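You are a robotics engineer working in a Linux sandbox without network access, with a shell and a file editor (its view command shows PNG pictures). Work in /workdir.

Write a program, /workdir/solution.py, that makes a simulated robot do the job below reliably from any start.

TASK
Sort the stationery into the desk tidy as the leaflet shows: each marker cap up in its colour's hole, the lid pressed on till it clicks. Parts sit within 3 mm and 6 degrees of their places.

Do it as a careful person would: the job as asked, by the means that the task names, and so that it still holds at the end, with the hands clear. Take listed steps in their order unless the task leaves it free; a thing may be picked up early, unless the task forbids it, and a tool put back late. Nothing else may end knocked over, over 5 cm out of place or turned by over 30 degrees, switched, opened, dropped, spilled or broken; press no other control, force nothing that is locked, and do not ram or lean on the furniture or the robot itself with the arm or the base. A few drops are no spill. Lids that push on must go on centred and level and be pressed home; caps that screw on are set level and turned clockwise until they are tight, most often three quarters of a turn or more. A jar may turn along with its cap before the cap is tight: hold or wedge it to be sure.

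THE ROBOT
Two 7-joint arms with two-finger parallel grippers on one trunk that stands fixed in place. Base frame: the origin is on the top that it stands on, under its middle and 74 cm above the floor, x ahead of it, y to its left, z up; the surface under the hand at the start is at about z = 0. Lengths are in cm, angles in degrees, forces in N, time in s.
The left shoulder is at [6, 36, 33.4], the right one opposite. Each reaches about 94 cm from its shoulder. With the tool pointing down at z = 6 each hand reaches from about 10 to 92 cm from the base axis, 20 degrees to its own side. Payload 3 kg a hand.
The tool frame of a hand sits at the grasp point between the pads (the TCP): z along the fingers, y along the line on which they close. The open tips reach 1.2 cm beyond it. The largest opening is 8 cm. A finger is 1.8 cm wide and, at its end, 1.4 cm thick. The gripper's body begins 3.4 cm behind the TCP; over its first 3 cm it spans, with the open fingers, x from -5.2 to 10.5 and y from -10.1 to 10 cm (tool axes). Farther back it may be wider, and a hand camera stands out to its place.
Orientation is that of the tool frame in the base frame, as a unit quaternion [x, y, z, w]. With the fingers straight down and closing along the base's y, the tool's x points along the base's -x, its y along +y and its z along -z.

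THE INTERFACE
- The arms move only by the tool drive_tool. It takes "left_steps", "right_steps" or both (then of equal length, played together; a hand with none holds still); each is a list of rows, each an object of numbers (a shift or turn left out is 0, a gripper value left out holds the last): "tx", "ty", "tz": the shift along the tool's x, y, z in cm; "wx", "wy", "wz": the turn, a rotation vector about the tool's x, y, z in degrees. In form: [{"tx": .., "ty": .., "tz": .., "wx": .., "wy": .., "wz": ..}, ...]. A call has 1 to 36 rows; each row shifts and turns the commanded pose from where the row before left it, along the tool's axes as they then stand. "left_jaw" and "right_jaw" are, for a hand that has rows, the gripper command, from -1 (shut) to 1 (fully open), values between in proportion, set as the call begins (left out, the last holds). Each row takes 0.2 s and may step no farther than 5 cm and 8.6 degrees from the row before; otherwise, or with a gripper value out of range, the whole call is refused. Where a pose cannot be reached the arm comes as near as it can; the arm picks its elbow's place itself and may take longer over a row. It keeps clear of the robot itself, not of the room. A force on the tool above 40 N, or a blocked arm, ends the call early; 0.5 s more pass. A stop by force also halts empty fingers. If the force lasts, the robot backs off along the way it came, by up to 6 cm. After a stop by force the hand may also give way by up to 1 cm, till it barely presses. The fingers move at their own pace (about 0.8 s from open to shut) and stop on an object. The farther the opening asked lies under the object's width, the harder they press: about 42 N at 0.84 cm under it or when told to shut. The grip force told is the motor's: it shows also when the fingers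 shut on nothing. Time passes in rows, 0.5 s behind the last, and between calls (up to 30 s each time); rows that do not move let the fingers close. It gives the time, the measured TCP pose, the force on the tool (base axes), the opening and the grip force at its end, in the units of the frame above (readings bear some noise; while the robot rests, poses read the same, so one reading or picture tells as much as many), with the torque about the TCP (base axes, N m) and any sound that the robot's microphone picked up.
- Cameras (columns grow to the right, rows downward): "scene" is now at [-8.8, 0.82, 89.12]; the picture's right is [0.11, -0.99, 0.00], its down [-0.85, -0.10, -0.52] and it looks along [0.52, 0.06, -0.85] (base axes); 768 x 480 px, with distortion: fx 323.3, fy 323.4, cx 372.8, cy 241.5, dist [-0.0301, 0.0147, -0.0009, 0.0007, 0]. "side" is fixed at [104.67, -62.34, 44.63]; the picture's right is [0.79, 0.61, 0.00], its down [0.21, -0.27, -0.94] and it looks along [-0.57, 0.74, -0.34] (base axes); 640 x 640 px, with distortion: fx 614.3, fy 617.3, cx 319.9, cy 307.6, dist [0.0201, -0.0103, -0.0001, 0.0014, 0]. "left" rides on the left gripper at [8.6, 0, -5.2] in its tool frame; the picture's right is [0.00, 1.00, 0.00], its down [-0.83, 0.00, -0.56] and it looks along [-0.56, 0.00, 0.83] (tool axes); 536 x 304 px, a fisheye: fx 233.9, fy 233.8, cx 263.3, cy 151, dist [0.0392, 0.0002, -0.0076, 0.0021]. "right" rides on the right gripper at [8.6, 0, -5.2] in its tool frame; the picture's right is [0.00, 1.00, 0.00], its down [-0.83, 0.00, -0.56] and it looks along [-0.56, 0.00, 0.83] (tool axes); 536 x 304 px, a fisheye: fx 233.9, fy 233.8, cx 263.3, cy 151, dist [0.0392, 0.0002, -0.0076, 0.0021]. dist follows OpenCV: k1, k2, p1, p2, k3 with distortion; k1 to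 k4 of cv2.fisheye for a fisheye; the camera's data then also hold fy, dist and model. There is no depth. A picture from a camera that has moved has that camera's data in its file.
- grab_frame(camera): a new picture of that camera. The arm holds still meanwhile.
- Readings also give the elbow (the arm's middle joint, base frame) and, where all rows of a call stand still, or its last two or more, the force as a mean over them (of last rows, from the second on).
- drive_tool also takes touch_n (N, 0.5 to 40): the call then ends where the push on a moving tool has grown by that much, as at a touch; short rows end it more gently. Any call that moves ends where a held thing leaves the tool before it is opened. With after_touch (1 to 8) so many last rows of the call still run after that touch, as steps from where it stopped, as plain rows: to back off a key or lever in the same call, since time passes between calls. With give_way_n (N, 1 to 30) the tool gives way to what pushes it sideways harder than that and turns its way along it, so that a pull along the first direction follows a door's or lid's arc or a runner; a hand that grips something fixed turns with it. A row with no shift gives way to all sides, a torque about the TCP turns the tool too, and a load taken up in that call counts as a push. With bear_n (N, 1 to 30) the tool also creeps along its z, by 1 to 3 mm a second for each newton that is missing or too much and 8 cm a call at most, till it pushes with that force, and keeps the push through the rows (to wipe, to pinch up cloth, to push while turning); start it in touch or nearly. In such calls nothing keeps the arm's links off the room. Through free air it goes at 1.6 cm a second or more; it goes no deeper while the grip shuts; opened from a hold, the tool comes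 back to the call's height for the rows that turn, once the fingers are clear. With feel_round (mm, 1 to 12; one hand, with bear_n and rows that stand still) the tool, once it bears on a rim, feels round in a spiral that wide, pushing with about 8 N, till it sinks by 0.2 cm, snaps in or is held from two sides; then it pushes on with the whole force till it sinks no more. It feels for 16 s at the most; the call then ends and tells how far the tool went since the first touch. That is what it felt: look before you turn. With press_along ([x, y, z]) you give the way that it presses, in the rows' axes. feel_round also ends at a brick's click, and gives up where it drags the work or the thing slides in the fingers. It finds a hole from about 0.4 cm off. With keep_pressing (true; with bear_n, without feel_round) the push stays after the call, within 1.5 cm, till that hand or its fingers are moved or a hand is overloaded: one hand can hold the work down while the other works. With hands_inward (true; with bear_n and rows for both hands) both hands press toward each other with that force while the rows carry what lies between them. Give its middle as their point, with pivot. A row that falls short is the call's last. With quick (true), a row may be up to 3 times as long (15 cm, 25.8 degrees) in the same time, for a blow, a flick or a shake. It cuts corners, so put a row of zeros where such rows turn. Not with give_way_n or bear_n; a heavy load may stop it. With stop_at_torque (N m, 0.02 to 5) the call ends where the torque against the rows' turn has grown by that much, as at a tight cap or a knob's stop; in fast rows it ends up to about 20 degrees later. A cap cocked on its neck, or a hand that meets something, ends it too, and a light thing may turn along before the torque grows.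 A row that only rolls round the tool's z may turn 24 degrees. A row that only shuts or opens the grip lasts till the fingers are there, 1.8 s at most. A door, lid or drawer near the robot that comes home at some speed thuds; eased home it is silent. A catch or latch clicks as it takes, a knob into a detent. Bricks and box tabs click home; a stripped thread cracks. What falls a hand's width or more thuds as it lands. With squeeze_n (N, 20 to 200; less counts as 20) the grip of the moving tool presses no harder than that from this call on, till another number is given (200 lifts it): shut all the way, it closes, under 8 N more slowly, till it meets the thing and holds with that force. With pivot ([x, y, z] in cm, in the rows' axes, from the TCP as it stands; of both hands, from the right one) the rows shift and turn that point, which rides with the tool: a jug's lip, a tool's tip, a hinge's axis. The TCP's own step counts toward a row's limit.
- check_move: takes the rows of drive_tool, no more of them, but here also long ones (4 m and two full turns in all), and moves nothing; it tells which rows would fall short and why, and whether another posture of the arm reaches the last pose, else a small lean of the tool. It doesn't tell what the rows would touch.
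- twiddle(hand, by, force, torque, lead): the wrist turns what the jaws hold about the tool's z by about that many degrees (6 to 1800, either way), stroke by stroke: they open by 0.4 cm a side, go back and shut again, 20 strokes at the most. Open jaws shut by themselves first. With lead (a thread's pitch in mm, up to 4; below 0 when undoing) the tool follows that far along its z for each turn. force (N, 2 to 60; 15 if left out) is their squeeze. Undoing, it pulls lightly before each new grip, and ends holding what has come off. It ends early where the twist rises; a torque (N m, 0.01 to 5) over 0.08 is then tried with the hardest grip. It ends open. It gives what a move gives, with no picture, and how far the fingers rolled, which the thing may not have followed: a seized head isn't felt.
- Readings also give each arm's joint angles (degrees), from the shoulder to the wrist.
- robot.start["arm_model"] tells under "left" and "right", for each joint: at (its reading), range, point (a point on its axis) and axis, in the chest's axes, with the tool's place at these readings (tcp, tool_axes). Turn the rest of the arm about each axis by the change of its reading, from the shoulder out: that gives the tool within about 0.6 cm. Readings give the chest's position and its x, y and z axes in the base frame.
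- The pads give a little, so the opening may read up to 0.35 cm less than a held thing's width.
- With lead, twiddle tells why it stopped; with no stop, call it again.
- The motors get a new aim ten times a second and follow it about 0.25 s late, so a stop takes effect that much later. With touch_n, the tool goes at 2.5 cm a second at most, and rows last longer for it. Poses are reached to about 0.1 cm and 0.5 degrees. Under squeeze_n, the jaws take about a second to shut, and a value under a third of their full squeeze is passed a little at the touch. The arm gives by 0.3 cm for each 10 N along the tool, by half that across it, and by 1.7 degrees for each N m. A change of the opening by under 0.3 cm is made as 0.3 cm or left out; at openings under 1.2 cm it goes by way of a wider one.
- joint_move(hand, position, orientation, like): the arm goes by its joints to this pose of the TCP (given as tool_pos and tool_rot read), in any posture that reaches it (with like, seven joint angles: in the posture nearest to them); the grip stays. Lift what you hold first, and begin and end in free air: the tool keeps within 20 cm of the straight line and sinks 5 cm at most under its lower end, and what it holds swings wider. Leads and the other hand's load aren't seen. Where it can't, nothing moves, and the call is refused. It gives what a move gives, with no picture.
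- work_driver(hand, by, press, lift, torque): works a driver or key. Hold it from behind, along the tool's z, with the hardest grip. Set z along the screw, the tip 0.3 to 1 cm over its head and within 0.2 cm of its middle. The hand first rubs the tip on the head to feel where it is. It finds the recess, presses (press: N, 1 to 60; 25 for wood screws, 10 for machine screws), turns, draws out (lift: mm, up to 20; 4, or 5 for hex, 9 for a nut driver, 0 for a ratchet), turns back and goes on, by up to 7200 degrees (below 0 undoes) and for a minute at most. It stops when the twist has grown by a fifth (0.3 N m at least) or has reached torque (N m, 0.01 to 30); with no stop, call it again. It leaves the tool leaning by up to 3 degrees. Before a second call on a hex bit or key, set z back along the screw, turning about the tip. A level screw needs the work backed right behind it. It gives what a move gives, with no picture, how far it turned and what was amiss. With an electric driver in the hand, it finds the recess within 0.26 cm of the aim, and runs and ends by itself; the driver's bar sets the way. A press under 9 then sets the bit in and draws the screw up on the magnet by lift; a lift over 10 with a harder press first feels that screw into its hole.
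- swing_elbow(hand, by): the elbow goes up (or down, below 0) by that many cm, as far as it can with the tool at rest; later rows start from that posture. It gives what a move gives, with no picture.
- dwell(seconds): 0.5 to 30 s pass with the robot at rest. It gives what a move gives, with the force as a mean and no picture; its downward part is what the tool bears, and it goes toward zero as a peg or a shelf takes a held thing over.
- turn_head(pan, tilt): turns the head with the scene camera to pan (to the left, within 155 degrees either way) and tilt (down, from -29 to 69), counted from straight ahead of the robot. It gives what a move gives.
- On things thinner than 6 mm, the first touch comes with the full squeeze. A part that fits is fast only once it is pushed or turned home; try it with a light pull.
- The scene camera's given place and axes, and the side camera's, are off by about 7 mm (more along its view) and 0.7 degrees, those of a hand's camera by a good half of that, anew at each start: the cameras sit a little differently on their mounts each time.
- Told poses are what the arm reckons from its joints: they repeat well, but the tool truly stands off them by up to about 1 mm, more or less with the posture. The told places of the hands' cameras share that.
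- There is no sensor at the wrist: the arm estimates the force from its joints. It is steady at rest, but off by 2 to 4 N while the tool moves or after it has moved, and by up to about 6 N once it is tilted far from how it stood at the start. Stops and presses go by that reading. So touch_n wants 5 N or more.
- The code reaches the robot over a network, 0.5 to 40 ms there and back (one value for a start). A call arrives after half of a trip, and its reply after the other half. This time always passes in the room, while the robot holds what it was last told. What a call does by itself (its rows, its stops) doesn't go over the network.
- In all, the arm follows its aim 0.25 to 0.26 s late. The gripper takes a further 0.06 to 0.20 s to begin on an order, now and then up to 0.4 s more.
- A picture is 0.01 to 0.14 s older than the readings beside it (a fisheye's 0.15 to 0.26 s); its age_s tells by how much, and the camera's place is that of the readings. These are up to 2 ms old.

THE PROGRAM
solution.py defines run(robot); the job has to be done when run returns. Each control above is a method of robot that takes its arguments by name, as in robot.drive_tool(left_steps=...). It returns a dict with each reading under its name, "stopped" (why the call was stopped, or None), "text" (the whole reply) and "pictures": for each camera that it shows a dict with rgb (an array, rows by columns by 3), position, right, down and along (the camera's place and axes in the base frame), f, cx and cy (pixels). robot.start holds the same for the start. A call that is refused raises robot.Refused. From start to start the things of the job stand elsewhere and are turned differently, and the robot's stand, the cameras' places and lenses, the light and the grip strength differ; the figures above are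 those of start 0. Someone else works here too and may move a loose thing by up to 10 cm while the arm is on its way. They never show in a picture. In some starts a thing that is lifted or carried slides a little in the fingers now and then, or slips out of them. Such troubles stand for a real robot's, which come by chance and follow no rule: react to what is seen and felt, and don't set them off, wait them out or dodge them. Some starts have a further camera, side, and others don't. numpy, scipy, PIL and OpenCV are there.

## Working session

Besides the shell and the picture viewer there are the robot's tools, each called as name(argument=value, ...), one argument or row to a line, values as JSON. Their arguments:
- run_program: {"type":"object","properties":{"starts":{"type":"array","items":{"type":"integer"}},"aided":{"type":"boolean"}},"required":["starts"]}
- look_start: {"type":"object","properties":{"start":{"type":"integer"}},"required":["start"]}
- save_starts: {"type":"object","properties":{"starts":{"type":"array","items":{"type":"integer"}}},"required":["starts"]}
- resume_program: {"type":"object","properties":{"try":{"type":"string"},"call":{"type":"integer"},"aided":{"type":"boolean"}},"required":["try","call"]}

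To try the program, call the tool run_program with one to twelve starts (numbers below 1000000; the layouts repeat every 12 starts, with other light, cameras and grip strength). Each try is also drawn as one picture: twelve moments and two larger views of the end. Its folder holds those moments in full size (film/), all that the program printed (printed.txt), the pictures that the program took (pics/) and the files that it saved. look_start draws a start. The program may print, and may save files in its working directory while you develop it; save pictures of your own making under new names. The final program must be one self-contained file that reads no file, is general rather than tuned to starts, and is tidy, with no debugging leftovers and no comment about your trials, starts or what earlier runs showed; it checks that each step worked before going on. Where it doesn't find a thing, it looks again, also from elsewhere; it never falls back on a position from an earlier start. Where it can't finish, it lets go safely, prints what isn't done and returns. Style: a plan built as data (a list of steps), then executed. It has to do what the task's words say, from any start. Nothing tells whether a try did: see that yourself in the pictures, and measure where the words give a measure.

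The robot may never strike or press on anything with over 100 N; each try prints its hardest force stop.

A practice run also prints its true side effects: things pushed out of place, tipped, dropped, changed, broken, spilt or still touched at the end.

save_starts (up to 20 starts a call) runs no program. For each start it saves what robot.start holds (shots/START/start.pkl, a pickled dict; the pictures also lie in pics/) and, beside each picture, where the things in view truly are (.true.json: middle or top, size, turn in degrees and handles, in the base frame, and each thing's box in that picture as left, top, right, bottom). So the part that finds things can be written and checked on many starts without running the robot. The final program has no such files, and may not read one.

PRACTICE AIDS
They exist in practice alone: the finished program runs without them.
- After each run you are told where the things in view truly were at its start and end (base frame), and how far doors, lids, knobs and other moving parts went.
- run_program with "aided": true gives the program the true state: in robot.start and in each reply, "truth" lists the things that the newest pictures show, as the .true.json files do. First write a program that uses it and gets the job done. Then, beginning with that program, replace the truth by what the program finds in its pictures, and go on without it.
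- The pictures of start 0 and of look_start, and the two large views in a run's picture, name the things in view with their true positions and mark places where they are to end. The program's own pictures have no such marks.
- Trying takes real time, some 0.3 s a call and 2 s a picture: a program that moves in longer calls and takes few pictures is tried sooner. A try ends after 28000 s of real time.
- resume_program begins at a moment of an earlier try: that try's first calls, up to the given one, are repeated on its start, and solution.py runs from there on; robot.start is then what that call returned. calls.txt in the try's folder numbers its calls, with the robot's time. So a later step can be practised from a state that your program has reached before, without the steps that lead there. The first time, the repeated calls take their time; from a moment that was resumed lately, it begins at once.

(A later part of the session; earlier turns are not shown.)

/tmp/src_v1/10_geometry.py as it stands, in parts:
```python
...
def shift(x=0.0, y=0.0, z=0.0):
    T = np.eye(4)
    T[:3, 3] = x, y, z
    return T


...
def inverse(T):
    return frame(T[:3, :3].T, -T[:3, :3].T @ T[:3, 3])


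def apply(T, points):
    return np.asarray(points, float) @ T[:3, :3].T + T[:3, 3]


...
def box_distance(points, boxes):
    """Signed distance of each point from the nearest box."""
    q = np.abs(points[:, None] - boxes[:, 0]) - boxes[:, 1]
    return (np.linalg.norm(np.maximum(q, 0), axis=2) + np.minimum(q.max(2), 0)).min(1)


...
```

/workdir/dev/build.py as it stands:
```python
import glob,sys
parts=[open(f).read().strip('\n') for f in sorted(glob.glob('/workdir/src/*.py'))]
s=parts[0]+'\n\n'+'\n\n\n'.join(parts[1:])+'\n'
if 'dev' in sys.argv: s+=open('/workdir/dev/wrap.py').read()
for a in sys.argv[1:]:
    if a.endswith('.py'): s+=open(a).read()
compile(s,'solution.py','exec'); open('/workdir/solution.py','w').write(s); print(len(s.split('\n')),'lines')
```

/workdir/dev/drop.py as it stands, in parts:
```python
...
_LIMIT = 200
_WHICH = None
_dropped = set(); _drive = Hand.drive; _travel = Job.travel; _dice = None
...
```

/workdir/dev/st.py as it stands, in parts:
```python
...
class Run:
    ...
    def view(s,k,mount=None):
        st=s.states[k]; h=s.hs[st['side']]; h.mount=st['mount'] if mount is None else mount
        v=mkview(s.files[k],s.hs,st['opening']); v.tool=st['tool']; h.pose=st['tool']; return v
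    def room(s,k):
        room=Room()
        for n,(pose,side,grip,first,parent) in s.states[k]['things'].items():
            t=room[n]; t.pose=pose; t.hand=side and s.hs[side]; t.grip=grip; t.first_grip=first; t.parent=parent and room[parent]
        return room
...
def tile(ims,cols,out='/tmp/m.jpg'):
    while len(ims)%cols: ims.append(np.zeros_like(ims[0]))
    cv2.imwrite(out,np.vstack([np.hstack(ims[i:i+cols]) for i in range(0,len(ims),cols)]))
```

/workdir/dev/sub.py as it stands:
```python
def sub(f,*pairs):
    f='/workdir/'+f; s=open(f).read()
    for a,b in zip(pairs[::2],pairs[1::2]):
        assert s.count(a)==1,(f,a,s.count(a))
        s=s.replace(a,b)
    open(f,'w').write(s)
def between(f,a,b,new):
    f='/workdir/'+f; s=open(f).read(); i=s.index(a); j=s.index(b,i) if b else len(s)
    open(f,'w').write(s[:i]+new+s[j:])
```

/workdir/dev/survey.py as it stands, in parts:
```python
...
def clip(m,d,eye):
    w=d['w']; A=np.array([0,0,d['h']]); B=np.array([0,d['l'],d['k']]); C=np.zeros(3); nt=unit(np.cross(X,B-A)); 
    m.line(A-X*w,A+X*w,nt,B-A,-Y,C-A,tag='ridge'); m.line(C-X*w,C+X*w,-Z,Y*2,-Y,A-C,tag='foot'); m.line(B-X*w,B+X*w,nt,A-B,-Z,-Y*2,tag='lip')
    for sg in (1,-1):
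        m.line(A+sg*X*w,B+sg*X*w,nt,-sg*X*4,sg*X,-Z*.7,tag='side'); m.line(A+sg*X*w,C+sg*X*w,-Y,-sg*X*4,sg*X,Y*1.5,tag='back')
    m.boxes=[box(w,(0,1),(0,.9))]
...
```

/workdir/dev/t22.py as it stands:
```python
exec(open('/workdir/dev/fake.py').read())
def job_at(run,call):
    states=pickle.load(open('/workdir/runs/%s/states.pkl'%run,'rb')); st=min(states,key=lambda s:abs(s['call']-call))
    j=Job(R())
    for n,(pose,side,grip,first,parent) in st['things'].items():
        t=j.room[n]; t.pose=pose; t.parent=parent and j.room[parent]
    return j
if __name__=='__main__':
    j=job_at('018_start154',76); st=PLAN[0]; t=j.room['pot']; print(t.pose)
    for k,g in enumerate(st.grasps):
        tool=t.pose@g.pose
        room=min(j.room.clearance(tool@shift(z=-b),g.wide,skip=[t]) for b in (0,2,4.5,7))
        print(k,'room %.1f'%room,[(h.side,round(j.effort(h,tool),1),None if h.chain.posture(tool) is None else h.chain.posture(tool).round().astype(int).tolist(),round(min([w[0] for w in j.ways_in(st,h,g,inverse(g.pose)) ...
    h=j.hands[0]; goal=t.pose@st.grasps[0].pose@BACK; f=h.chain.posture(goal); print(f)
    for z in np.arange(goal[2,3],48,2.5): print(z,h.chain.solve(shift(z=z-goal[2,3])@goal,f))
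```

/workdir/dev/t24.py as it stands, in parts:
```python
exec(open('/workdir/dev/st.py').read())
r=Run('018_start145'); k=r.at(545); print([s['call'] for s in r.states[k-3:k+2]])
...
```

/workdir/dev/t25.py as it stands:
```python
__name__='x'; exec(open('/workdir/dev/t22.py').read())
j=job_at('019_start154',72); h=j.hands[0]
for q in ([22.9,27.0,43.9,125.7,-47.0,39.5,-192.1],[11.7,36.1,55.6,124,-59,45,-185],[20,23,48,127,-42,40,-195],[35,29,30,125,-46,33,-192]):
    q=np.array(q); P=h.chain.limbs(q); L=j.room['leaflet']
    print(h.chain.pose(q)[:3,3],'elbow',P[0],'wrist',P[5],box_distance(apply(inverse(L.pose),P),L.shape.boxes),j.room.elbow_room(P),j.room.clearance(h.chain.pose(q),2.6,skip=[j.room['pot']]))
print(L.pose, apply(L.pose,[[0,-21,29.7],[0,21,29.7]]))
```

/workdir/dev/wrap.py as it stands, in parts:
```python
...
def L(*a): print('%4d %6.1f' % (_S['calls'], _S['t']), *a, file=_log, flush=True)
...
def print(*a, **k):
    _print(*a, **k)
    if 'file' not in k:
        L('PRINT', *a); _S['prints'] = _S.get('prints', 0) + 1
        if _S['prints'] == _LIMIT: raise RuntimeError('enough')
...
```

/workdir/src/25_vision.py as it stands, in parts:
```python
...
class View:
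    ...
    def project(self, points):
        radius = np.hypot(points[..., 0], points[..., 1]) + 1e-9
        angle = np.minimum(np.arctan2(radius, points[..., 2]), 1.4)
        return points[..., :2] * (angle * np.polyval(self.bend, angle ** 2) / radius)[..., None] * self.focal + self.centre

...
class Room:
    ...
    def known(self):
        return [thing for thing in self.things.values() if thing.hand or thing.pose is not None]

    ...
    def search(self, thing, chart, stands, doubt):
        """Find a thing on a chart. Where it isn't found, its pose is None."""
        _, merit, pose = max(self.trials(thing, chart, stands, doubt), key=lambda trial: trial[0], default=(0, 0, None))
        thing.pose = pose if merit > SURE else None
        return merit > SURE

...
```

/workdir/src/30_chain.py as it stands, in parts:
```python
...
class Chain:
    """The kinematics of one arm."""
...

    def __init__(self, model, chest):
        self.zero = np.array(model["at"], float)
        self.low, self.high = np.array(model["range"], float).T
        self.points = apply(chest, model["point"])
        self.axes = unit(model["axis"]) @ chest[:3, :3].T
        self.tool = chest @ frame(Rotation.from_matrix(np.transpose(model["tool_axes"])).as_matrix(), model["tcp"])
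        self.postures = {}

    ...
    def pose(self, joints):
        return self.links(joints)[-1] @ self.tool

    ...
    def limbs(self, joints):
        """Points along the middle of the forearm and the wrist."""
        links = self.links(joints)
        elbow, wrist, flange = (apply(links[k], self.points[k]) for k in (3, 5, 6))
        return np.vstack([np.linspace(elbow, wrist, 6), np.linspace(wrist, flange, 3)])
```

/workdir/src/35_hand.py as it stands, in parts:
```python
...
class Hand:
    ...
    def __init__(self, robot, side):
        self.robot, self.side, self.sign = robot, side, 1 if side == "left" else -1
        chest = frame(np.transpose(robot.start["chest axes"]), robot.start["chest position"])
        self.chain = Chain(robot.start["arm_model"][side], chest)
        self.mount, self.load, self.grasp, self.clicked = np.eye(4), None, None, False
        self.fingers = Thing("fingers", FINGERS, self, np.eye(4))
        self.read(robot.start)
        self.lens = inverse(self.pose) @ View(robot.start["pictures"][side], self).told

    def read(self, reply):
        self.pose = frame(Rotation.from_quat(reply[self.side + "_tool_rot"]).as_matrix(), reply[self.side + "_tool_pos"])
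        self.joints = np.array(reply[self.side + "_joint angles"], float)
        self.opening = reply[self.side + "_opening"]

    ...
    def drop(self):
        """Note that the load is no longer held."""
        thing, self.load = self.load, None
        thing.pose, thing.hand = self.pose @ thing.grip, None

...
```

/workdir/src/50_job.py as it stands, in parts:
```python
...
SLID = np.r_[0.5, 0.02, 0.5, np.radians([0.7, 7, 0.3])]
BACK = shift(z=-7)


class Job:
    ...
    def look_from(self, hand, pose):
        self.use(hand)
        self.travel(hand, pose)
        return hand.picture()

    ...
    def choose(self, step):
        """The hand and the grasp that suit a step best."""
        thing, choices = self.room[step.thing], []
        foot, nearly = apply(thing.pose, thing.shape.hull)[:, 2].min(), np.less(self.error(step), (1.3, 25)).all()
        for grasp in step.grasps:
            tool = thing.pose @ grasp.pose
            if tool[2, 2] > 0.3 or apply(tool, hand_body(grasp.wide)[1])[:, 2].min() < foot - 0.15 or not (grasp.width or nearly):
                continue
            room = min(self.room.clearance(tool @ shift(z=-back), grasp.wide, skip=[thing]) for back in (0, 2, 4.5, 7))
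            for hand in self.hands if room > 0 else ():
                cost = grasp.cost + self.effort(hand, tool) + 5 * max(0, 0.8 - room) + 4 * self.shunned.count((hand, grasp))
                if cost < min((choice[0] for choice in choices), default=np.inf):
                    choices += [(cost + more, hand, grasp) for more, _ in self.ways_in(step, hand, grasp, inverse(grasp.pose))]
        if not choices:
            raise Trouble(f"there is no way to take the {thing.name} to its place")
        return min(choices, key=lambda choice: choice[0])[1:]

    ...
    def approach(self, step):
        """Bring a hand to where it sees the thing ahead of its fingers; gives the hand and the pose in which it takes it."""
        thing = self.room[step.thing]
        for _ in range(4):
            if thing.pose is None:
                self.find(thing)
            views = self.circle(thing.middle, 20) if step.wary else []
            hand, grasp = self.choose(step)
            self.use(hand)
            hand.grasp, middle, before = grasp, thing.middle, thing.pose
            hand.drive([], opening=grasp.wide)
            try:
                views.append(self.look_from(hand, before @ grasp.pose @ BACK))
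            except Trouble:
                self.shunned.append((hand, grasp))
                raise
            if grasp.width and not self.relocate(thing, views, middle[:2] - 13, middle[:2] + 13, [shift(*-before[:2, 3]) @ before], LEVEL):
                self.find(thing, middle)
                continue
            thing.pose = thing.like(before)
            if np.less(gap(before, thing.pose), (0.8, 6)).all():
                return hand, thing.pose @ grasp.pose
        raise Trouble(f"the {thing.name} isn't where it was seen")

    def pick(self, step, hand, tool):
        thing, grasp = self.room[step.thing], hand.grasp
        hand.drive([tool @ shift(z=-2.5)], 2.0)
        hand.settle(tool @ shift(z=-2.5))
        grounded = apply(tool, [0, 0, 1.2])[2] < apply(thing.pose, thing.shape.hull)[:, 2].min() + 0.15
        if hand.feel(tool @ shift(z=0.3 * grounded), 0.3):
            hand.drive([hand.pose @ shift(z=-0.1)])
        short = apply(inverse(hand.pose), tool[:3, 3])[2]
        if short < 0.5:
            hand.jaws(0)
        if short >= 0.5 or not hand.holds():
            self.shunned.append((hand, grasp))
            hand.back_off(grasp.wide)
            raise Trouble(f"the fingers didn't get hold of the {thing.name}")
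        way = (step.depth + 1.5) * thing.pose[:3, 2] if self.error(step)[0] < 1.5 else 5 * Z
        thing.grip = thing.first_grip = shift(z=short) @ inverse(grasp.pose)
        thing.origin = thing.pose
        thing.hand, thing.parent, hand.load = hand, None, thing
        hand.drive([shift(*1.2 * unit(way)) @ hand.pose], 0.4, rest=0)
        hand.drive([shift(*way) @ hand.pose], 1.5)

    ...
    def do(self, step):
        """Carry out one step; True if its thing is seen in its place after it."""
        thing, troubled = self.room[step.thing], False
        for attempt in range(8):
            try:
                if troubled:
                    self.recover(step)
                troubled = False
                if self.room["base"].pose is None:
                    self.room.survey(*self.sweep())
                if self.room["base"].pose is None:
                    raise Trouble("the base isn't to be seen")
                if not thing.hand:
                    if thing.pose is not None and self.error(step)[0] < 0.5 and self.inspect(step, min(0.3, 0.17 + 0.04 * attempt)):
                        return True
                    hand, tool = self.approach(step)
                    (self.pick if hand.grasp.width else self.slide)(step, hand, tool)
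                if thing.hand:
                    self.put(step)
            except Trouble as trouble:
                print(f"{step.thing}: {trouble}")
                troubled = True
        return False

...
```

View /workdir/runs/019_start154/film.png

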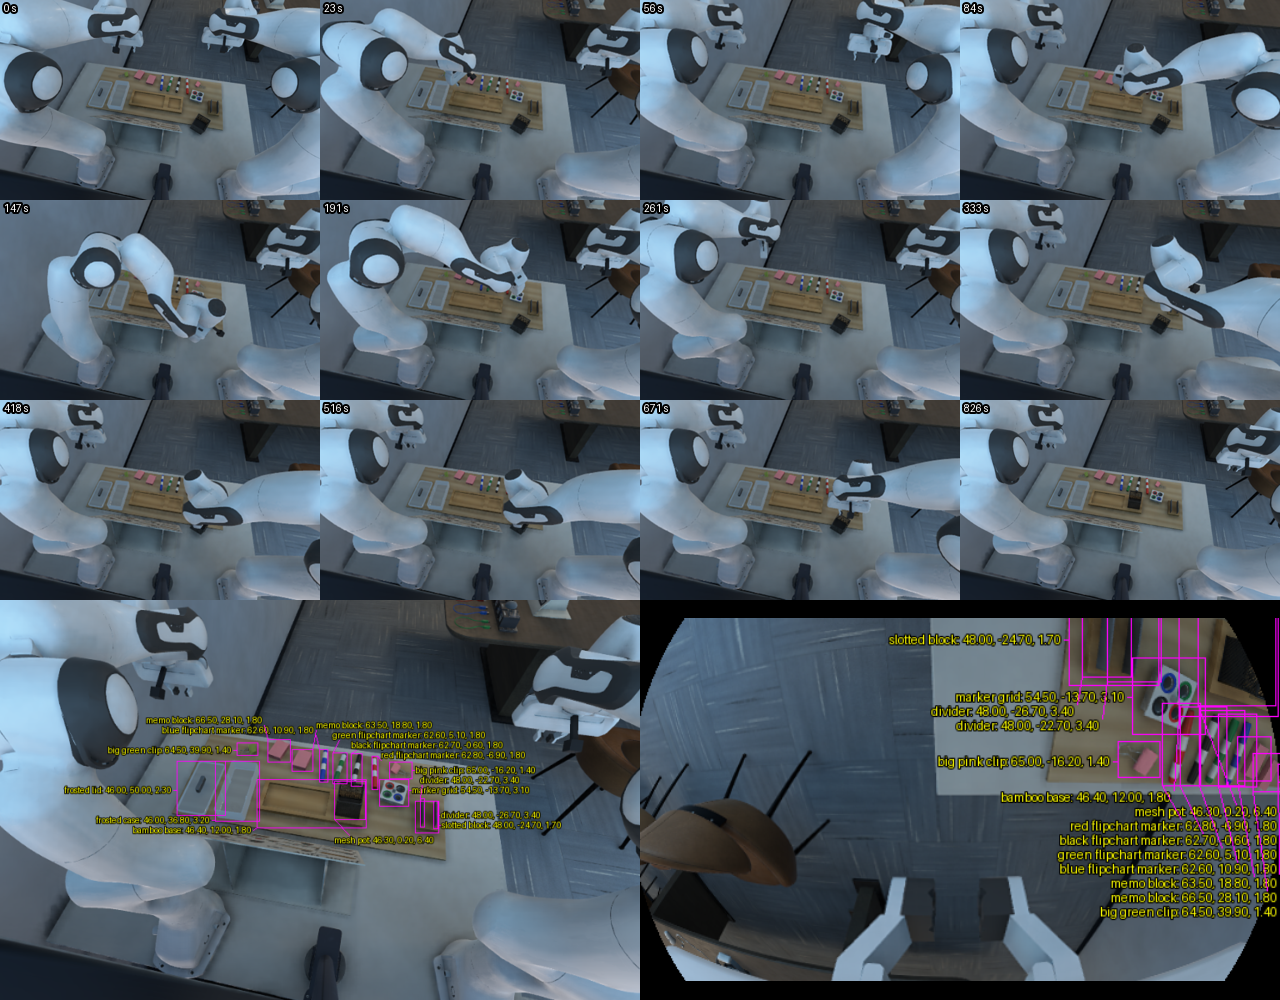

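```bash
cd /workdir && cat >> dev/t25.py <<'E'
def plate(h,q):
    links=h.chain.links(q); w=apply(links[5],h.chain.points[5]); a=links[5][:3,:3]@h.chain.axes[5]; return w,a
for q in ([22.9,27.0,43.9,125.7,-47.0,39.5,-192.1],[11.7,36.1,55.6,124,-59,45,-185]):
    w,a=plate(h,np.array(q)); print(w,a,[(k,box_distance(apply(inverse(L.pose),[w+k*a]),L.shape.boxes).round(1)) for k in (-10,-8,-6,6,8,10)])
for hh in j.hands:
  print(hh.chain.points, hh.chain.axes[5])
  for q in ([9,59,16,79,42,114,38],[4,29,15,138,105,79,11],[2,48,17,101,57,97,33],[40,33,3,128,-62,101,-16],[-21,33,3,128,60,99,17]):
    print(hh.side,q,*plate(hh,np.array(q,float)),hh.chain.pose(np.array(q,float))[:3,3])
E
python3 dev/t25.py | tail -32
```

```text
[ 29.31 -14.62   8.32] elbow [21.3  20.24 57.57] wrist [27.31 -6.06 29.02] [31.74 26.29 21.02 16.15 12.12  9.94  9.94  9.28 11.15] 2.6715880667549854 3.2797795897504116
[[ 0.87 -0.   -0.5  32.54]
 [ 0.    1.   -0.   16.6 ]
 [ 0.5   0.    0.87  0.33]
 [ 0.    0.    0.    1.  ]] [[17.73 -4.53 25.97]
 [17.56 37.47 26.08]]
[26.87 -6.14 33.08] [ 0.96 -0.2   0.17] [(-10, array([5.4])), (-8, array([5.9])), (-6, array([6.9])), (6, array([17.2])), (8, array([19.1])), (10, array([21.]))]
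[28.29 -6.3  32.22] [ 0.94 -0.3   0.16] [(-10, array([4.8])), (-8, array([5.8])), (-6, array([7.2])), (6, array([18.])), (8, array([19.9])), (10, array([21.8]))]
[[ 5.99 35.99 33.39]
 [ 5.99 35.99 33.39]
 [ 7.66 35.79 64.95]
 [15.78 34.4  64.51]
 [51.73 28.19 49.95]
 [51.73 28.19 49.95]
 [60.39 26.68 39.25]] [ 0.17  0.99 -0.  ]
left [9, 59, 16, 79, 42, 114, 38] [65.59 14.17 21.05] [-0.28  0.73 -0.62] [48.53  1.44 13.81]
left [4, 29, 15, 138, 105, 79, 11] [43.2  22.99 22.13] [-0.98  0.   -0.2 ] [44.86  2.33 13.42]
left [2, 48, 17, 101, 57, 97, 33] [59.94 20.2  21.28] [-0.59  0.59 -0.56] [48.75  2.12 13.97]
left [40, 33, 3, 128, -62, 101, -16] [38.53  5.71 21.81] [ 0.94 -0.21  0.27] [45.42 25.42 13.46]
left [-21, 33, 3, 128, 60, 99, 17] [48.25 49.77 21.81] [-0.93  0.21 -0.3 ] [46.22 28.91 13.65]
[[  5.99 -36.01  33.39]
 [  5.99 -36.01  33.39]
 [  6.71 -35.89  64.99]
 [ 14.71 -33.9   64.8 ]
 [ 49.99 -25.07  49.95]
 [ 49.99 -25.07  49.95]
 [ 58.52 -22.93  39.25]] [-0.24  0.97 -0.  ]
right [9, 59, 16, 79, 42, 114, 38] [ 65.6  -14.18  21.05] [0.28 0.73 0.62] [48.53 -1.45 13.81]
right [4, 29, 15, 138, 105, 79, 11] [ 43.2  -23.01  22.13] [0.98 0.   0.2 ] [44.86 -2.34 13.42]
right [2, 48, 17, 101, 57, 97, 33] [ 59.94 -20.22  21.28] [0.59 0.59 0.56] [48.76 -2.14 13.97]
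right [40, 33, 3, 128, -62, 101, -16] [38.52 -5.73 21.81] [-0.94 -0.21 -0.27] [ 45.42 -25.44  13.47]
right [-21, 33, 3, 128, 60, 99, 17] [ 48.25 -49.78  21.81] [0.93 0.21 0.3 ] [ 46.22 -28.93  13.65]
```

View /workdir/runs/019_start154/film/04_147s.png

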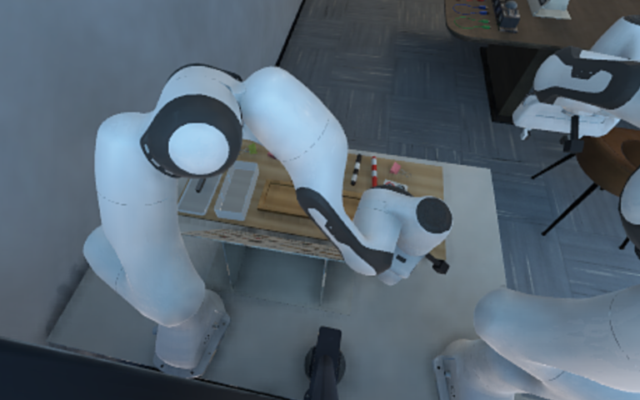

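```bash
cd /workdir && python3 - <<'E'
exec(open('dev/sub.py').read())
sub('src/30_chain.py','''    def __init__(self, model, chest):
        self.zero = np.array(model["at"], float)''','''    def __init__(self, model, chest, sign):
        self.zero, self.plate = np.array(model["at"], float), -9.0 * sign''',
'''        """Points along the middle of the forearm and the wrist."""''','''        """Points along the middle of the forearm, of the plate at its inner side, and of the wrist."""''',
'''        return np.vstack([np.linspace(elbow, wrist, 6), np.linspace(wrist, flange, 3)])''',
'''        plate = wrist + self.plate * links[5, :3, :3] @ self.axes[5]
        return np.vstack([np.linspace(elbow, wrist, 6), np.linspace(plate, (elbow + wrist) / 2, 4), np.linspace(wrist, flange, 3)])''')
sub('src/35_hand.py','Chain(robot.start["arm_model"][side], chest)','Chain(robot.start["arm_model"][side], chest, self.sign)')
E
python3 dev/t22.py | sed 's/np.float64//g' | sed -n 5,16p
python3 - <<'E'
import glob,re,collections
d=collections.defaultdict(list)
for f in sorted(glob.glob('/workdir/runs/0*/log.txt')):
    run=f.split('/')[-2]
    if run.startswith('019'): continue
    L=open(f).read().split('\n'); picks=0; slips=[]; t0=None
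    for l in L:
        w=l.split()
        if len(w)>4 and w[2]=='jaws' and w[3]=='0' and float(w[4])>0.1: picks+=1; t0=float(w[1])
        if 'left the tool' in l and 'PRINT' not in l: slips.append('#%d+%.1fs'%(picks,float(w[1])-t0))
    d[run.split('start')[1]].append('%d%s'%(picks,slips or ''))
print({k:' '.join(v) for k,v in d.items()})
E
```

```text
0 room 3.2 [('left', (37.7), [35, 29, 30, 125, -46, 32, -192], (1.0)), ('right', (7.4), [22, 1, 9, 168, -67, 6, 31], (1.2))]
1 room 3.2 [('left', (40.9), [53, 26, 12, 126, -33, 27, -21], (1.2)), ('right', (7.6), [22, 1, 10, 168, -67, 6, -149], (1.0))]
2 room 5.0 [('left', (7.0), [26, 37, 37, 113, -50, 41, -197], (1.2)), ('right', (5.3), [16, 1, 7, 166, -49, 6, 5], (1.0))]
3 room 5.0 [('left', (7.7), [50, 31, 11, 116, -28, 32, -30], (1.0)), ('right', (6.1), [16, 1, 7, 166, -49, 6, -175], (1.2))]
4 room 5.0 [('left', (33.8), [47, 25, 13, 126, -32, 27, -117], (1.2)), ('right', (4.3), [23, 3, 10, 163, -50, 8, -76], (1.0))]
5 room 2.4 [('left', (35.8), [50, 25, 10, 127, -30, 27, 62], (1.0)), ('right', (5.5), [30, 3, 3, 163, -48, 8, 103], (1.2))]
6 room 5.0 [('left', (31.5), [53, 31, 13, 116, -31, 33, -113], (1.0)), ('right', (8.2), [14, -1, 6, 170, -72, 4, -66], (1.2))]
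7 room 5.0 [('left', (32.5), [56, 31, 10, 116, -28, 32, 65], (1.2)), ('right', inf, [11, -1, 9, 170, -70, 4, 113], (1.0))]
8 room 4.7 [('left', (32.3), [30, 33, 34, 119, -48, 36, -194], (1.1)), ('right', (6.4), [19, 1, 8, 167, -59, 6, 18], (1.1))]
9 room 5.0 [('left', (34.8), [50, 28, 13, 121, -31, 30, -115], (1.1)), ('right', (6.3), [18, 1, 8, 167, -59, 6, -72], (1.1))]
10 room 4.7 [('left', (34.9), [51, 28, 12, 121, -30, 30, -25], (1.1)), ('right', (6.9), [18, 1, 9, 167, -59, 6, -162], (1.1))]
11 room 5.0 [('left', (36.1), [53, 28, 10, 121, -29, 29, 64], (1.1)), ('right', (7.4), [22, 1, 5, 167, -58, 6, 108], (1.1))]
{'132': '0 4', '135': '0 4 0', '133': '1 6', '134': "3 6['#2+2.5s']", '136': '14', '137': '7 14', '138': '8 14', '139': '6 14', '140': '14 14', '141': '7 14', '147': "14['#11+1.3s'] 15['#8+4.6s']", '144': '14', '145': '15', '146': "16['#11+6.6s', '#13+6.2s']", '148': '14', '154': '0', '155': '14'}
```

```bash
cd /workdir && python3 - <<'E'
exec(open('dev/sub.py').read())
sub('src/50_job.py','''            try:
                views.append(self.look_from(hand, before @ grasp.pose @ BACK))
            except Trouble:
                self.shunned.append((hand, grasp))
                raise
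''','''            views.append(self.look_from(hand, before @ grasp.pose @ BACK))
''','''            self.shunned.append((hand, grasp))
            hand.back_off''','''            hand.back_off''','+ 4 * self.shunned.count','+ 2.5 * self.shunned.count',
'''        for attempt in range(8):''','''        for attempt in range(ATTEMPTS + 1):''',
'''                    hand, tool = self.approach(step)
''','''                    if attempt == ATTEMPTS:
                        break
                    hand, tool = self.approach(step)
''','''                troubled = True
        return False''','''                self.shunned.append((self.busy, self.busy.grasp))
                troubled = True
        return False''','''BACK = shift(z=-7)
''','''BACK = shift(z=-7)
ATTEMPTS = 10
''')
sub('dev/drop.py','_WHICH = None',"_WHICH = ['marker','case','divider','memo','clip','lid']; ATTEMPTS = 3")
E
python3 dev/build.py dev dev/drop.py
```

```text
1661 lines
```

run_program(
  starts=[154,157,160,161],
  aided=true,
)

```text
start 154: the program ran to its end; ended at 2493 s after 1477 calls; force stops 0; side effects: none; picture: runs/020_start154/film.png
truly, at the start (base frame, cm): bamboo base middle [46.5, 11.8, 1.8], turned 90.0 degrees; mesh pot middle [33.4, -16.0, 5.3], turned 157.0 degrees; marker grid middle [54.5, -13.7, 3.1], turned 170.0 degrees; red flipchart marker middle [62.8, -6.9, 1.7], turned 96.0 degrees; black flipchart marker middle [62.7, -0.6, 1.7], turned -94.0 degrees; green flipchart marker middle [62.6, 5.1, 1.7], turned 83.0 degrees; blue flipchart marker middle [62.6, 10.9, 1.7], turned 94.0 degrees; frosted case middle [46.0, 36.8, 3.2], turned -178.0 degrees; divider middle [48.0, -26.7, 3.4], turned 90.0 degrees; memo block middle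 [63.5, 18.8, 1.8], turned 81.0 degrees; divider middle [48.0, -22.7, 3.4], turned 90.0 degrees; memo block middle [66.5, 28.1, 1.8], turned 76.0 degrees; big pink clip middle [65.0, -16.2, 1.4], turned 160.0 degrees; big green clip middle [64.5, 39.9, 1.4], turned 25.0 degrees; frosted lid middle [46.0, 50.0, 2.3], turned -180.0 degrees; slotted block middle [48.0, -24.7, 1.7], turned 90.0 degrees
truly, at the end (base frame, cm): bamboo base middle [46.6, 11.9, 1.8], turned 91.0 degrees; mesh pot middle [46.7, 0.2, 6.4], turned 90.0 degrees; marker grid middle [46.7, 0.2, 10.9], turned 90.0 degrees; red flipchart marker middle [48.5, -1.7, 9.1], turned 44.0 degrees; black flipchart marker middle [8.5, -23.5, 0.8], turned 20.0 degrees; green flipchart marker middle [48.4, 1.9, 9.1], turned 118.0 degrees; blue flipchart marker middle [44.9, 1.9, 9.1], turned -173.0 degrees; frosted case middle [46.6, 17.1, 4.2], turned 91.0 degrees; divider middle [49.3, -26.8, 2.6], turned -116.0 degrees; memo block middle [60.4, 18.1, 1.8], turned 83.0 degrees; divider middle [49.6, -17.3, 1.0], turned 9.0 degrees; memo block middle [46.6, 17.1, 3.2], turned -90.0 degrees; big pink clip middle [46.7, 10.0, 2.8], turned 90.0 degrees; big green clip middle [46.7, 23.9, 2.8], turned 91.0 degrees; frosted lid middle [46.6, 17.1, 7.1], turned 91.0 degrees; stationery board middle [52.5, 12.8, 0.5], turned 90.0 degrees
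^^^^^^^^^^^^
  File "solution.py", line 674, in catch
    sights = self.sights(views, things, 2)
  File "solution.py", line 659, in sights
    sights = [Sight(view, thing, others, reach) for view in views for thing in things if thing.hand in (None, view.hand)]
              ~~~~~^^^^^^^^^^^^^^^^^^^^^^^^^^^^
  File "solution.py", line 509, in __init__
    self.pose = thing.seen_from(view)
                ~~~~~~~~~~~~~~~^^^^^^
  File "solution.py", line 481, in seen_from
    return inverse(view.camera) @ self.pose
           ~~~~~~~~~~~~~~~~~~~~~^~~~~~~~~~~
ValueError: matmul: Input operand 1 does not have enough dimensions (has 0, gufunc core with signature (n?,k),(k,m?)->(n?,m?) requires 1)

start 157: the program ran to its end; ended at 2654 s after 1566 calls; force stops 0; side effects: none; picture: runs/020_start157/film.png
truly, at the start (base frame, cm): bamboo base middle [46.5, 11.8, 1.8], turned 90.0 degrees; mesh pot middle [41.5, -11.7, 5.4], turned 86.0 degrees; marker grid middle [54.5, -13.7, 3.1], turned 170.0 degrees; red flipchart marker middle [62.8, -6.9, 1.7], turned 96.0 degrees; black flipchart marker middle [62.7, -0.7, 1.7], turned -94.0 degrees; green flipchart marker middle [62.6, 5.1, 1.7], turned 83.0 degrees; blue flipchart marker middle [62.6, 10.8, 1.7], turned 94.0 degrees; frosted case middle [46.0, 36.8, 3.2], turned -178.0 degrees; divider middle [48.0, -26.7, 3.4], turned 90.0 degrees; memo block middle [63.5, 18.8, 1.8], turned 81.0 degrees; divider middle [48.0, -22.7, 3.4], turned 90.0 degrees; memo block middle [63.6, 29.3, 1.8], turned 145.0 degrees; big pink clip middle [65.0, -16.2, 1.4], turned 160.0 degrees; big green clip middle [64.5, 39.8, 1.4], turned 25.0 degrees; frosted lid middle [46.0, 50.0, 2.3], turned 180.0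 degrees; stationery board middle [52.5, 12.8, 0.5], turned 90.0 degrees
truly, at the end (base frame, cm): bamboo base middle [46.5, 11.9, 1.8], turned 90.0 degrees; mesh pot middle [46.6, 0.2, 6.4], turned 90.0 degrees; marker grid middle [46.6, 0.2, 10.9], turned 90.0 degrees; red flipchart marker middle [48.3, -1.5, 9.1], turned 67.0 degrees; black flipchart marker middle [35.2, -17.6, 1.8], turned -157.0 degrees; green flipchart marker middle [59.4, 2.9, 1.7], turned -65.0 degrees; blue flipchart marker middle [60.9, 5.9, 1.8], turned -64.0 degrees; frosted case middle [46.5, 17.0, 4.2], turned 90.0 degrees; divider middle [49.0, 6.0, 4.6], turned -88.0 degrees; memo block middle [46.6, 17.1, 3.2], turned 90.0 degrees; divider middle [51.2, -10.9, 1.0], turned 8.0 degrees; memo block middle [46.4, 17.1, 4.9], turned -90.0 degrees; big pink clip middle [46.5, 9.9, 2.8], turned 91.0 degrees; big green clip middle [46.5, 23.9, 2.8], turned 88.0 degrees; frosted lid middle [55.9, 24.5, 4.9], turned 106.0 degrees; slotted block middle [48.0, -24.7, 1.7], turned 90.0 degrees
left ['green marker', 'blue marker', 'black marker', 'first divider', 'second divider', 'first memo block', 'lid']

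start 160: the program ran to its end; ended at 2167 s after 1265 calls; force stops 0; side effects: none; picture: runs/020_start160/film.png
truly, at the start (base frame, cm): bamboo base middle [46.5, 11.8, 1.8], turned 90.0 degrees; mesh pot middle [40.3, -14.1, 5.4], turned -163.0 degrees; marker grid middle [54.5, -13.7, 3.1], turned 170.0 degrees; red flipchart marker middle [62.8, -6.9, 1.7], turned 96.0 degrees; black flipchart marker middle [62.7, -0.7, 1.7], turned -94.0 degrees; green flipchart marker middle [62.6, 5.1, 1.7], turned 83.0 degrees; blue flipchart marker middle [62.6, 10.8, 1.7], turned 94.0 degrees; frosted case middle [46.0, 36.8, 3.2], turned -178.0 degrees; divider middle [48.0, -26.7, 3.4], turned 90.0 degrees; memo block middle [67.2, 19.2, 1.8], turned -91.0 degrees; divider middle [48.0, -22.7, 3.4], turned 90.0 degrees; memo block middle [64.5, 28.3, 1.8], turned 104.0 degrees; big pink clip middle [65.0, -16.2, 1.4], turned 160.0 degrees; big green clip middle [64.5, 39.8, 1.4], turned 25.0 degrees; frosted lid middle [46.0, 50.0, 2.3], turned 180.0 degrees; slotted block middle [48.0, -24.7, 1.7], turned 90.0 degrees
truly, at the end (base frame, cm): bamboo base middle [46.5, 11.9, 1.8], turned 90.0 degrees; mesh pot middle [46.6, 0.1, 6.4], turned 180.0 degrees; marker grid middle [46.6, 0.1, 10.9], turned 90.0 degrees; red flipchart marker middle [63.3, 2.7, 1.7], turned -106.0 degrees; black flipchart marker middle [60.0, -4.1, 1.8], turned -163.0 degrees; green flipchart marker middle [58.1, 6.2, 2.7], turned 113.0 degrees; blue flipchart marker middle [62.6, 10.8, 1.8], turned 94.0 degrees; frosted case middle [46.5, 17.1, 4.2], turned 90.0 degrees; divider middle [48.1, -24.5, 2.6], turned 3.0 degrees; memo block middle [46.5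, 17.1, 3.2], turned 90.0 degrees; divider middle [55.9, -0.9, 1.0], turned -170.0 degrees; memo block middle [46.5, 17.0, 4.9], turned -90.0 degrees; big pink clip middle [46.6, 10.1, 2.8], turned 90.0 degrees; big green clip middle [57.8, 24.7, 1.4], turned 80.0 degrees; frosted lid middle [46.5, 17.1, 7.1], turned 90.0 degrees; slotted block middle [48.0, -24.7, 1.7], turned 90.0 degrees
left ['green marker', 'blue marker', 'red marker', 'black marker', 'first divider', 'second divider', 'green clip', 'lid']

start 161: the program ran to its end; ended at 1067 s after 646 calls; force stops 0; side effects: none; picture: runs/020_start161/film.png
truly, at the start (base frame, cm): bamboo base middle [46.5, 11.8, 1.8], turned 90.0 degrees; mesh pot middle [42.5, -13.2, 5.4], turned 98.0 degrees; marker grid middle [54.5, -13.7, 3.1], turned 170.0 degrees; red flipchart marker middle [62.8, -6.9, 1.7], turned 96.0 degrees; black flipchart marker middle [62.7, -0.6, 1.7], turned -94.0 degrees; green flipchart marker middle [62.6, 5.1, 1.7], turned 83.0 degrees; blue flipchart marker middle [62.6, 10.9, 1.7], turned 94.0 degrees; frosted case middle [46.0, 36.8, 3.2], turned -178.0 degrees; divider middle [48.0, -26.7, 3.4], turned 90.0 degrees; memo block middle [64.5, 24.1, 1.8], turned -74.0 degrees; divider middle [48.0, -22.7, 3.4], turned 90.0 degrees; memo block middle [65.2, 32.1, 1.8], turned 101.0 degrees; big pink clip middle [65.0, -16.2, 1.4], turned 160.0 degrees; big green clip middle [68.7, 42.3, 1.2], turned 75.0 degrees; frosted lid middle [46.0, 50.0, 2.3], turned -180.0 degrees; slotted block middle [48.0, -24.7, 1.7], turned 90.0 degrees
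truly, at the end (base frame, cm): bamboo base middle [46.6, 11.9, 1.8], turned 90.0 degrees; mesh pot middle [46.6, 0.2, 6.4], turned 90.0 degrees; marker grid middle [46.6, 0.2, 10.9], turned 90.0 degrees; red flipchart marker middle [48.4, -1.6, 9.1], turned 68.0 degrees; black flipchart marker middle [49.8, -20.2, 1.8], turned -90.0 degrees; green flipchart marker middle [58.2, 2.3, 2.7], turned -72.0 degrees; blue flipchart marker middle [46.1, 11.8, 3.2], turned -24.0 degrees; frosted case middle [36.3, 20.7, 4.0], turned 106.0 degrees; divider middle [48.0, -26.7, 3.4], turned 90.0 degrees; memo block middle [64.5, 24.1, 1.8], turned -74.0 degrees; divider middle [48.0, -22.7, 3.4], turned 90.0 degrees; memo block middle [65.2, 32.1, 1.8], turned 101.0 degrees; big pink clip middle [65.0, -16.2, 1.4], turned 160.0 degrees; big green clip middle [68.8, 42.3, 1.2], turned 75.0 degrees; frosted lid middle [46.0, 50.0, 2.3], turned -180.0 degrees; slotted block middle [48.0, -24.7, 1.7], turned 90.0 degrees
left ['green marker', 'blue marker', 'black marker', 'case']
```

```bash
cd /workdir; cat > dev/dr.py <<'E'
import sys,re,glob
for pat in sys.argv[1:]:
  for f in sorted(glob.glob('/workdir/runs/%s*/log.txt'%pat)):
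    out=[]
    for l in open(f):
        w=l.split()
        if len(w)<3: continue
        if w[2]=='=====': out.append('\n  '+''.join(x[:3] for x in w[3:5])+'@'+w[0])
        elif w[2]=='DROP': out.append('DROP z%s;'%re.findall(r'(-?[\d.]+)\s*\]',l)[-1])
        elif w[2]=='lower': out.append('ok' if w[3]=='True' else 'X')
        elif w[2]=='seated' and 'False' in l: m=re.search(r'False (\d) \[\s*([\d.]+)',l); out.append('S:%s'%m.group(2))
        elif w[2]=='PRINT' and not any(x in l for x in ('not in its','Everything','purpose','left [')): out.append('!%s(%s)'%(w[0],l.split(': ',1)[-1][:28].strip()))
        elif w[2]=='search' and 'DROP' in ' '.join(out[[i for i,o in enumerate(out) if o[0]=='\n'][-1]:]):
            if 'False' in l: out.append('lost')
            else:
                m=re.search(r'TRUE d\[([^\]]*)\].*tilt(\d+)',l)
                out.append('f%s'%(('%.1f/%s'%(sum(float(x)**2 for x in m.group(1).split())**.5,m.group(2))) if m else '?'))
        elif w[2]=='FAILED': out.append('FAILED')
        elif 'Traceback' in l: out.append('CRASH')
    print(f.split('/')[-2],re.sub(r'\n  \S+ ok (?=\n)','',' '.join(out)))
E
python3 dev/dr.py 020
```

```text
020_start154 
  gremar@158 DROP z27.69; f0.1/90 f0.1/90 ok 
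  blumar@254 DROP z27.91; f0.1/90 f0.1/90 ok 
  redmar@347 DROP z28.24; f0.0/90 f0.1/90 ok 
  blamar@425 DROP z28.32; lost lost !525(the black marker isn't to be) lost !602(the black marker isn't to be) FAILED 
  cas@616 DROP z11.16; f0.0/10 f0.1/10 ok 
  firdiv@718 DROP z22.58; f2.5/0 !779(there is no way to take the) !805(there is no way to take the) FAILED 
  secdiv@819 DROP z22.94; f3.7/90 !878(there is no way to take the) f0.0/90 !904(there is no way to take the) FAILED 
  firmem@918 DROP z13.69; f0.2/0 f0.1/0 !970(stopped in row 5 (left hand)) f0.2/0 f0.1/0 !1000(stopped in row 5 (right hand) f0.2/0 FAILED 
  secmem@1018 DROP z15.; f0.2/0 f0.1/0 ok S:0.86 f0.2/0 ok S:0.6 FAILED 
  pincli@1143 DROP z19.79; f0.1/5 f0.0/5 ok S:0.25 
  grecli@1266 DROP z13.77; f0.2/5 f0.2/5 ok S:0.26 
  lid@1379 DROP z14.06; f0.1/0 f0.1/0 ok CRASH
020_start157 
  gremar@146 DROP z26.78; f0.1/82 !187(there is no way to take the) !201(there is no way to take the) FAILED 
  blumar@215 DROP z26.94; lost lost !312(the blue marker isn't to be) f0.2/90 f0.1/90 !389(there is no way to take the) FAILED 
  redmar@403 DROP z27.72; f0.1/90 f0.2/90 ok 
  blamar@486 DROP z28.78; f0.0/90 !522(there is no way to take the) !532(there is no way to take the) FAILED 
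  cas@542 DROP z11.21; f0.1/0 f0.1/0 ok 
  firdiv@645 DROP z20.51; f8.4/21 lost lost f25.2/21 !804(there is no way to take the) f25.3/21 !827(there is no way to take the) f25.5/21 FAILED 
  secdiv@837 DROP z23.54; f9.8/90 !891(there is no way to take the) f0.1/90 !917(there is no way to take the) f0.1/90 FAILED 
  firmem@931 DROP z13.61; lost lost !1028(the first memo block isn't t) lost !1105(the first memo block isn't t) FAILED 
  secmem@1119 DROP z15.33; f0.2/180 f0.1/180 ok 
  pincli@1204 DROP z18.51; f0.1/5 f0.0/5 ok S:0.26 
  grecli@1313 DROP z13.8; f0.2/5 
  lid@1374 DROP z13.97; lost lost !1472(the lid isn't to be seen) lost !1549(the lid isn't to be seen) FAILED
020_start160 
  gremar@154 DROP z26.49; f0.1/81 !195(there is no way to take the) !209(there is no way to take the) FAILED 
  blumar@225 !225(there is no way to take the) !231(there is no way to take the) !237(there is no way to take the) FAILED 
  redmar@243 DROP z25.8; f0.1/90 !278(there is no way to take the) !292(there is no way to take the) FAILED 
  blamar@306 DROP z28.81; f0.1/90 !340(there is no way to take the) f0.0/90 !354(there is no way to take the) FAILED 
  cas@368 DROP z11.15; f0.2/0 f0.2/0 ok 
  firdiv@467 DROP z18.1; f10.9/90 !530(there is no way to take the) f29.8/90 !555(there is no way to take the) f30.3/90 FAILED 
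  secdiv@569 DROP z17.5; lost f35.2/90 !688(there is no way to take the) f30.0/90 !710(there is no way to take the) f41.5/90 FAILED 
  firmem@720 DROP z13.98; f0.2/180 f0.2/180 ok 
  secmem@798 DROP z15.33; f0.1/0 f0.2/0 ok 
  pincli@875 DROP z16.9; f0.2/5 f0.2/5 ok 
  grecli@962 DROP z13.66; f0.2/175 !999(there is no way to take the) f46.1/90 !1013(there is no way to take the) FAILED 
  lid@1027 DROP z14.08; f0.2/0 f0.0/0 ok S:12.36 
  gremar@1117 !1117(there is no way to take the) !1132(there is no way to take the) !1146(there is no way to take the) S:21.15 
  blumar@1160 !1160(there is no way to take the) !1166(there is no way to take the) !1172(there is no way to take the) S:17.16 
  redmar@1178 !1178(there is no way to take the) !1192(there is no way to take the) !1206(there is no way to take the) S:16.98 
  blamar@1220 !1220(there is no way to take the) !1234(there is no way to take the) !1248(there is no way to take the) FAILED
020_start161 
  gremar@154 DROP z27.61; f0.1/82 !195(there is no way to take the) !209(there is no way to take the) FAILED 
  blumar@223 DROP z26.97; f0.1/86 !260(there is no way to take the) !279(there is no way to take the) FAILED 
  redmar@293 DROP z27.63; f0.1/90 f0.1/90 ok 
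  blamar@367 DROP z28.88; f0.1/90 !403(there is no way to take the) f0.1/0 !417(there is no way to take the) f0.2/0 FAILED 
  cas@431 !462(the fingers didn't get hold) DROP z11.06; f0.1/14 f0.1/14 !545(stopped in row 28 (left hand) f0.1/86 f0.1/82 X X X X !643(the case doesn't go in) FAILED
```

```bash
cd /workdir && cat > dev/drops.py <<'E'
exec(open('/workdir/dev/st.py').read())
import re
NM={'bamboo base':'base','mesh pot':'pot','marker grid':'grid','frosted case':'case','frosted lid':'lid','big pink clip':'pink clip','big green clip':'green clip','memo block':'block','divider':'divider'}
def drops(*pats):
    out=[]
    for pat in pats:
      for d in sorted(glob.glob('/workdir/runs/%s*/log.txt'%pat)):
        run=d.split('/')[-2]; r=Run(run); L=open(d).read().split('\n')
        for i,l in enumerate(L):
            if ' DROP ' not in l: continue
            name=re.search(r'DROP ([a-z ]+) \d',l).group(1); c0=int(l.split()[0]); c1=next(int(x.split()[0]) for x in L[i:] if ' search ' in x)
            ks=[k for k,s in enumerate(r.states) if c0<s['call']<=c1]; room=r.room(ks[0])
            later=[t for s in r.states[ks[0]:ks[0]+20] for t in s['truth'] if NM.get(t['name'],t['name'].replace(' flipchart','')) in (name,name.split()[-1])]
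            twin=[t for t in room.known() if t.name!=name and t.name.split()[-1]==name.split()[-1] and 'marker' not in name and 'clip' not in name]
            near=np.array([float(x) for x in re.search(r'\[([^\]]*)\]',l).group(1).split()])
            later=[t for t in later if not twin or np.linalg.norm(twin[0].middle-t['centre'])>0.8]
            tr=min(later,key=lambda t:round(np.linalg.norm(near[:2]-t['centre'][:2]))) if later else None
            out.append(dict(r=r,run=run,name=name,ks=ks,truth=tr,near=near,call=c0))
    return out
if __name__=='__main__':
    ims=[]
    for n,d in enumerate(drops('019','020')):
        t=d['truth']; print(n,d['run'][4:],d['name'],t and (t['centre'],t['yaw'],t['tilt']))
        if not t or (t['tilt'] in(0,5,90,180) and t['centre'][2]<2 and 'marker' not in d['name']) or n<5: continue
        vs=[d['r'].view(k) for k in d['ks']]; P=[v.project(apply(inverse(v.camera),[t['centre']]))[0] for v in vs]
        i=int(np.argmin([np.linalg.norm(p-(268,130)) for p in P])); c=np.clip(P[i],(0,0),(535,303)).astype(int)
        im=cv2.copyMakeBorder(vs[i].rgb[...,::-1],100,100,100,100,0)[c[1]:c[1]+200,c[0]:c[0]+200]; im=np.clip(im*1.4,0,255).astype(np.uint8).copy()
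        cv2.putText(im,'%d %s'%(n,d['name'][:12]),(3,12),0,.45,(0,255,255),1); ims.append(im)
    tile(ims,7)
E
python3 dev/drops.py | paste - - | cut -c1-170
```

```text
0 start154 pot ([35.8, -14.2, 5.4], 151.0, 0)	1 start157 pot ([46.7, 12.1, 5.7], 14.0, 90)
2 start160 pot ([45.0, -3.6, 7.2], -175.0, 0)	3 start160 grid ([57.2, -10.7, 3.0], -20.0, 153)
4 start161 pot ([46.3, 8.2, 6.3], -90.0, 98)	5 start154 green marker ([60.0, 6.7, 24.0], 117.0, 30)
6 start154 blue marker ([60.2, 11.5, 1.8], 101.0, 90)	7 start154 red marker ([57.3, -10.6, 23.9], 44.0, 30)
8 start154 black marker ([8.5, -23.5, 0.8], 20.0, 90)	9 start154 case ([45.5, 32.3, 4.4], 163.0, 10)
10 start154 first divider ([49.3, -26.7, 2.6], -136.0, 90)	11 start154 second divider ([49.6, -17.3, 1.0], 7.0, 90)
12 start154 first memo block ([60.4, 18.2, 1.8], 83.0, 0)	13 start154 second memo block ([64.5, 26.5, 1.8], 77.0, 0)
14 start154 pink clip ([62.2, -12.4, 1.4], 140.0, 5)	15 start154 green clip ([64.2, 40.7, 1.4], 23.0, 5)
16 start154 lid ([45.8, 43.4, 2.3], 173.0, 0)	17 start157 green marker ([58.3, 4.5, 2.7], 108.0, 82)
18 start157 blue marker ([61.0, 5.7, 1.8], -64.0, 90)	19 start157 red marker ([59.9, -6.2, 24.1], 67.0, 30)
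20 start157 black marker ([35.2, -17.6, 1.8], -157.0, 90)	21 start157 case ([41.7, 21.4, 5.0], 112.0, 0)
22 start157 first divider ([49.0, 6.0, 4.6], -88.0, 21)	23 start157 second divider ([51.2, -10.9, 1.0], 8.0, 90)
24 start157 first memo block ([47.5, 17.3, 5.2], 90.0, 36)	25 start157 second memo block ([46.6, 17.1, 3.2], 90.0, 0)
26 start157 pink clip ([64.5, -15.3, 1.4], 154.0, 5)	27 start157 green clip ([46.7, 25.0, 2.8], 84.0, 5)
28 start157 lid ([55.9, 24.5, 4.9], 106.0, 35)	29 start160 green marker ([58.1, 6.1, 2.7], 114.0, 81)
30 start160 red marker ([60.4, -6.2, 1.8], 73.0, 90)	31 start160 black marker ([60.9, -3.8, 1.8], 20.0, 90)
32 start160 case ([43.9, 26.3, 5.0], 136.0, 0)	33 start160 first divider ([55.9, -0.9, 1.0], -167.0, 90)
34 start160 second divider ([48.0, -24.5, 2.6], -3.0, 90)	35 start160 first memo block ([46.4, 17.1, 8.4], 91.0, 180)
36 start160 second memo block ([56.9, 22.4, 1.8], 177.0, 0)	37 start160 pink clip ([64.4, -12.1, 1.4], 163.0, 5)
38 start160 green clip ([57.8, 24.7, 1.4], 80.0, 175)	39 start160 lid ([51.2, 41.8, 2.3], 154.0, 0)
40 start161 green marker ([58.3, 1.8, 2.7], -79.0, 82)	41 start161 blue marker ([45.2, 12.4, 3.2], -33.0, 86)
42 start161 red marker ([59.9, -6.3, 24.1], 68.0, 30)	43 start161 black marker ([49.8, -20.2, 1.8], -90.0, 90)
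44 start161 case ([46.4, 17.0, 6.0], 91.0, 4)	
```

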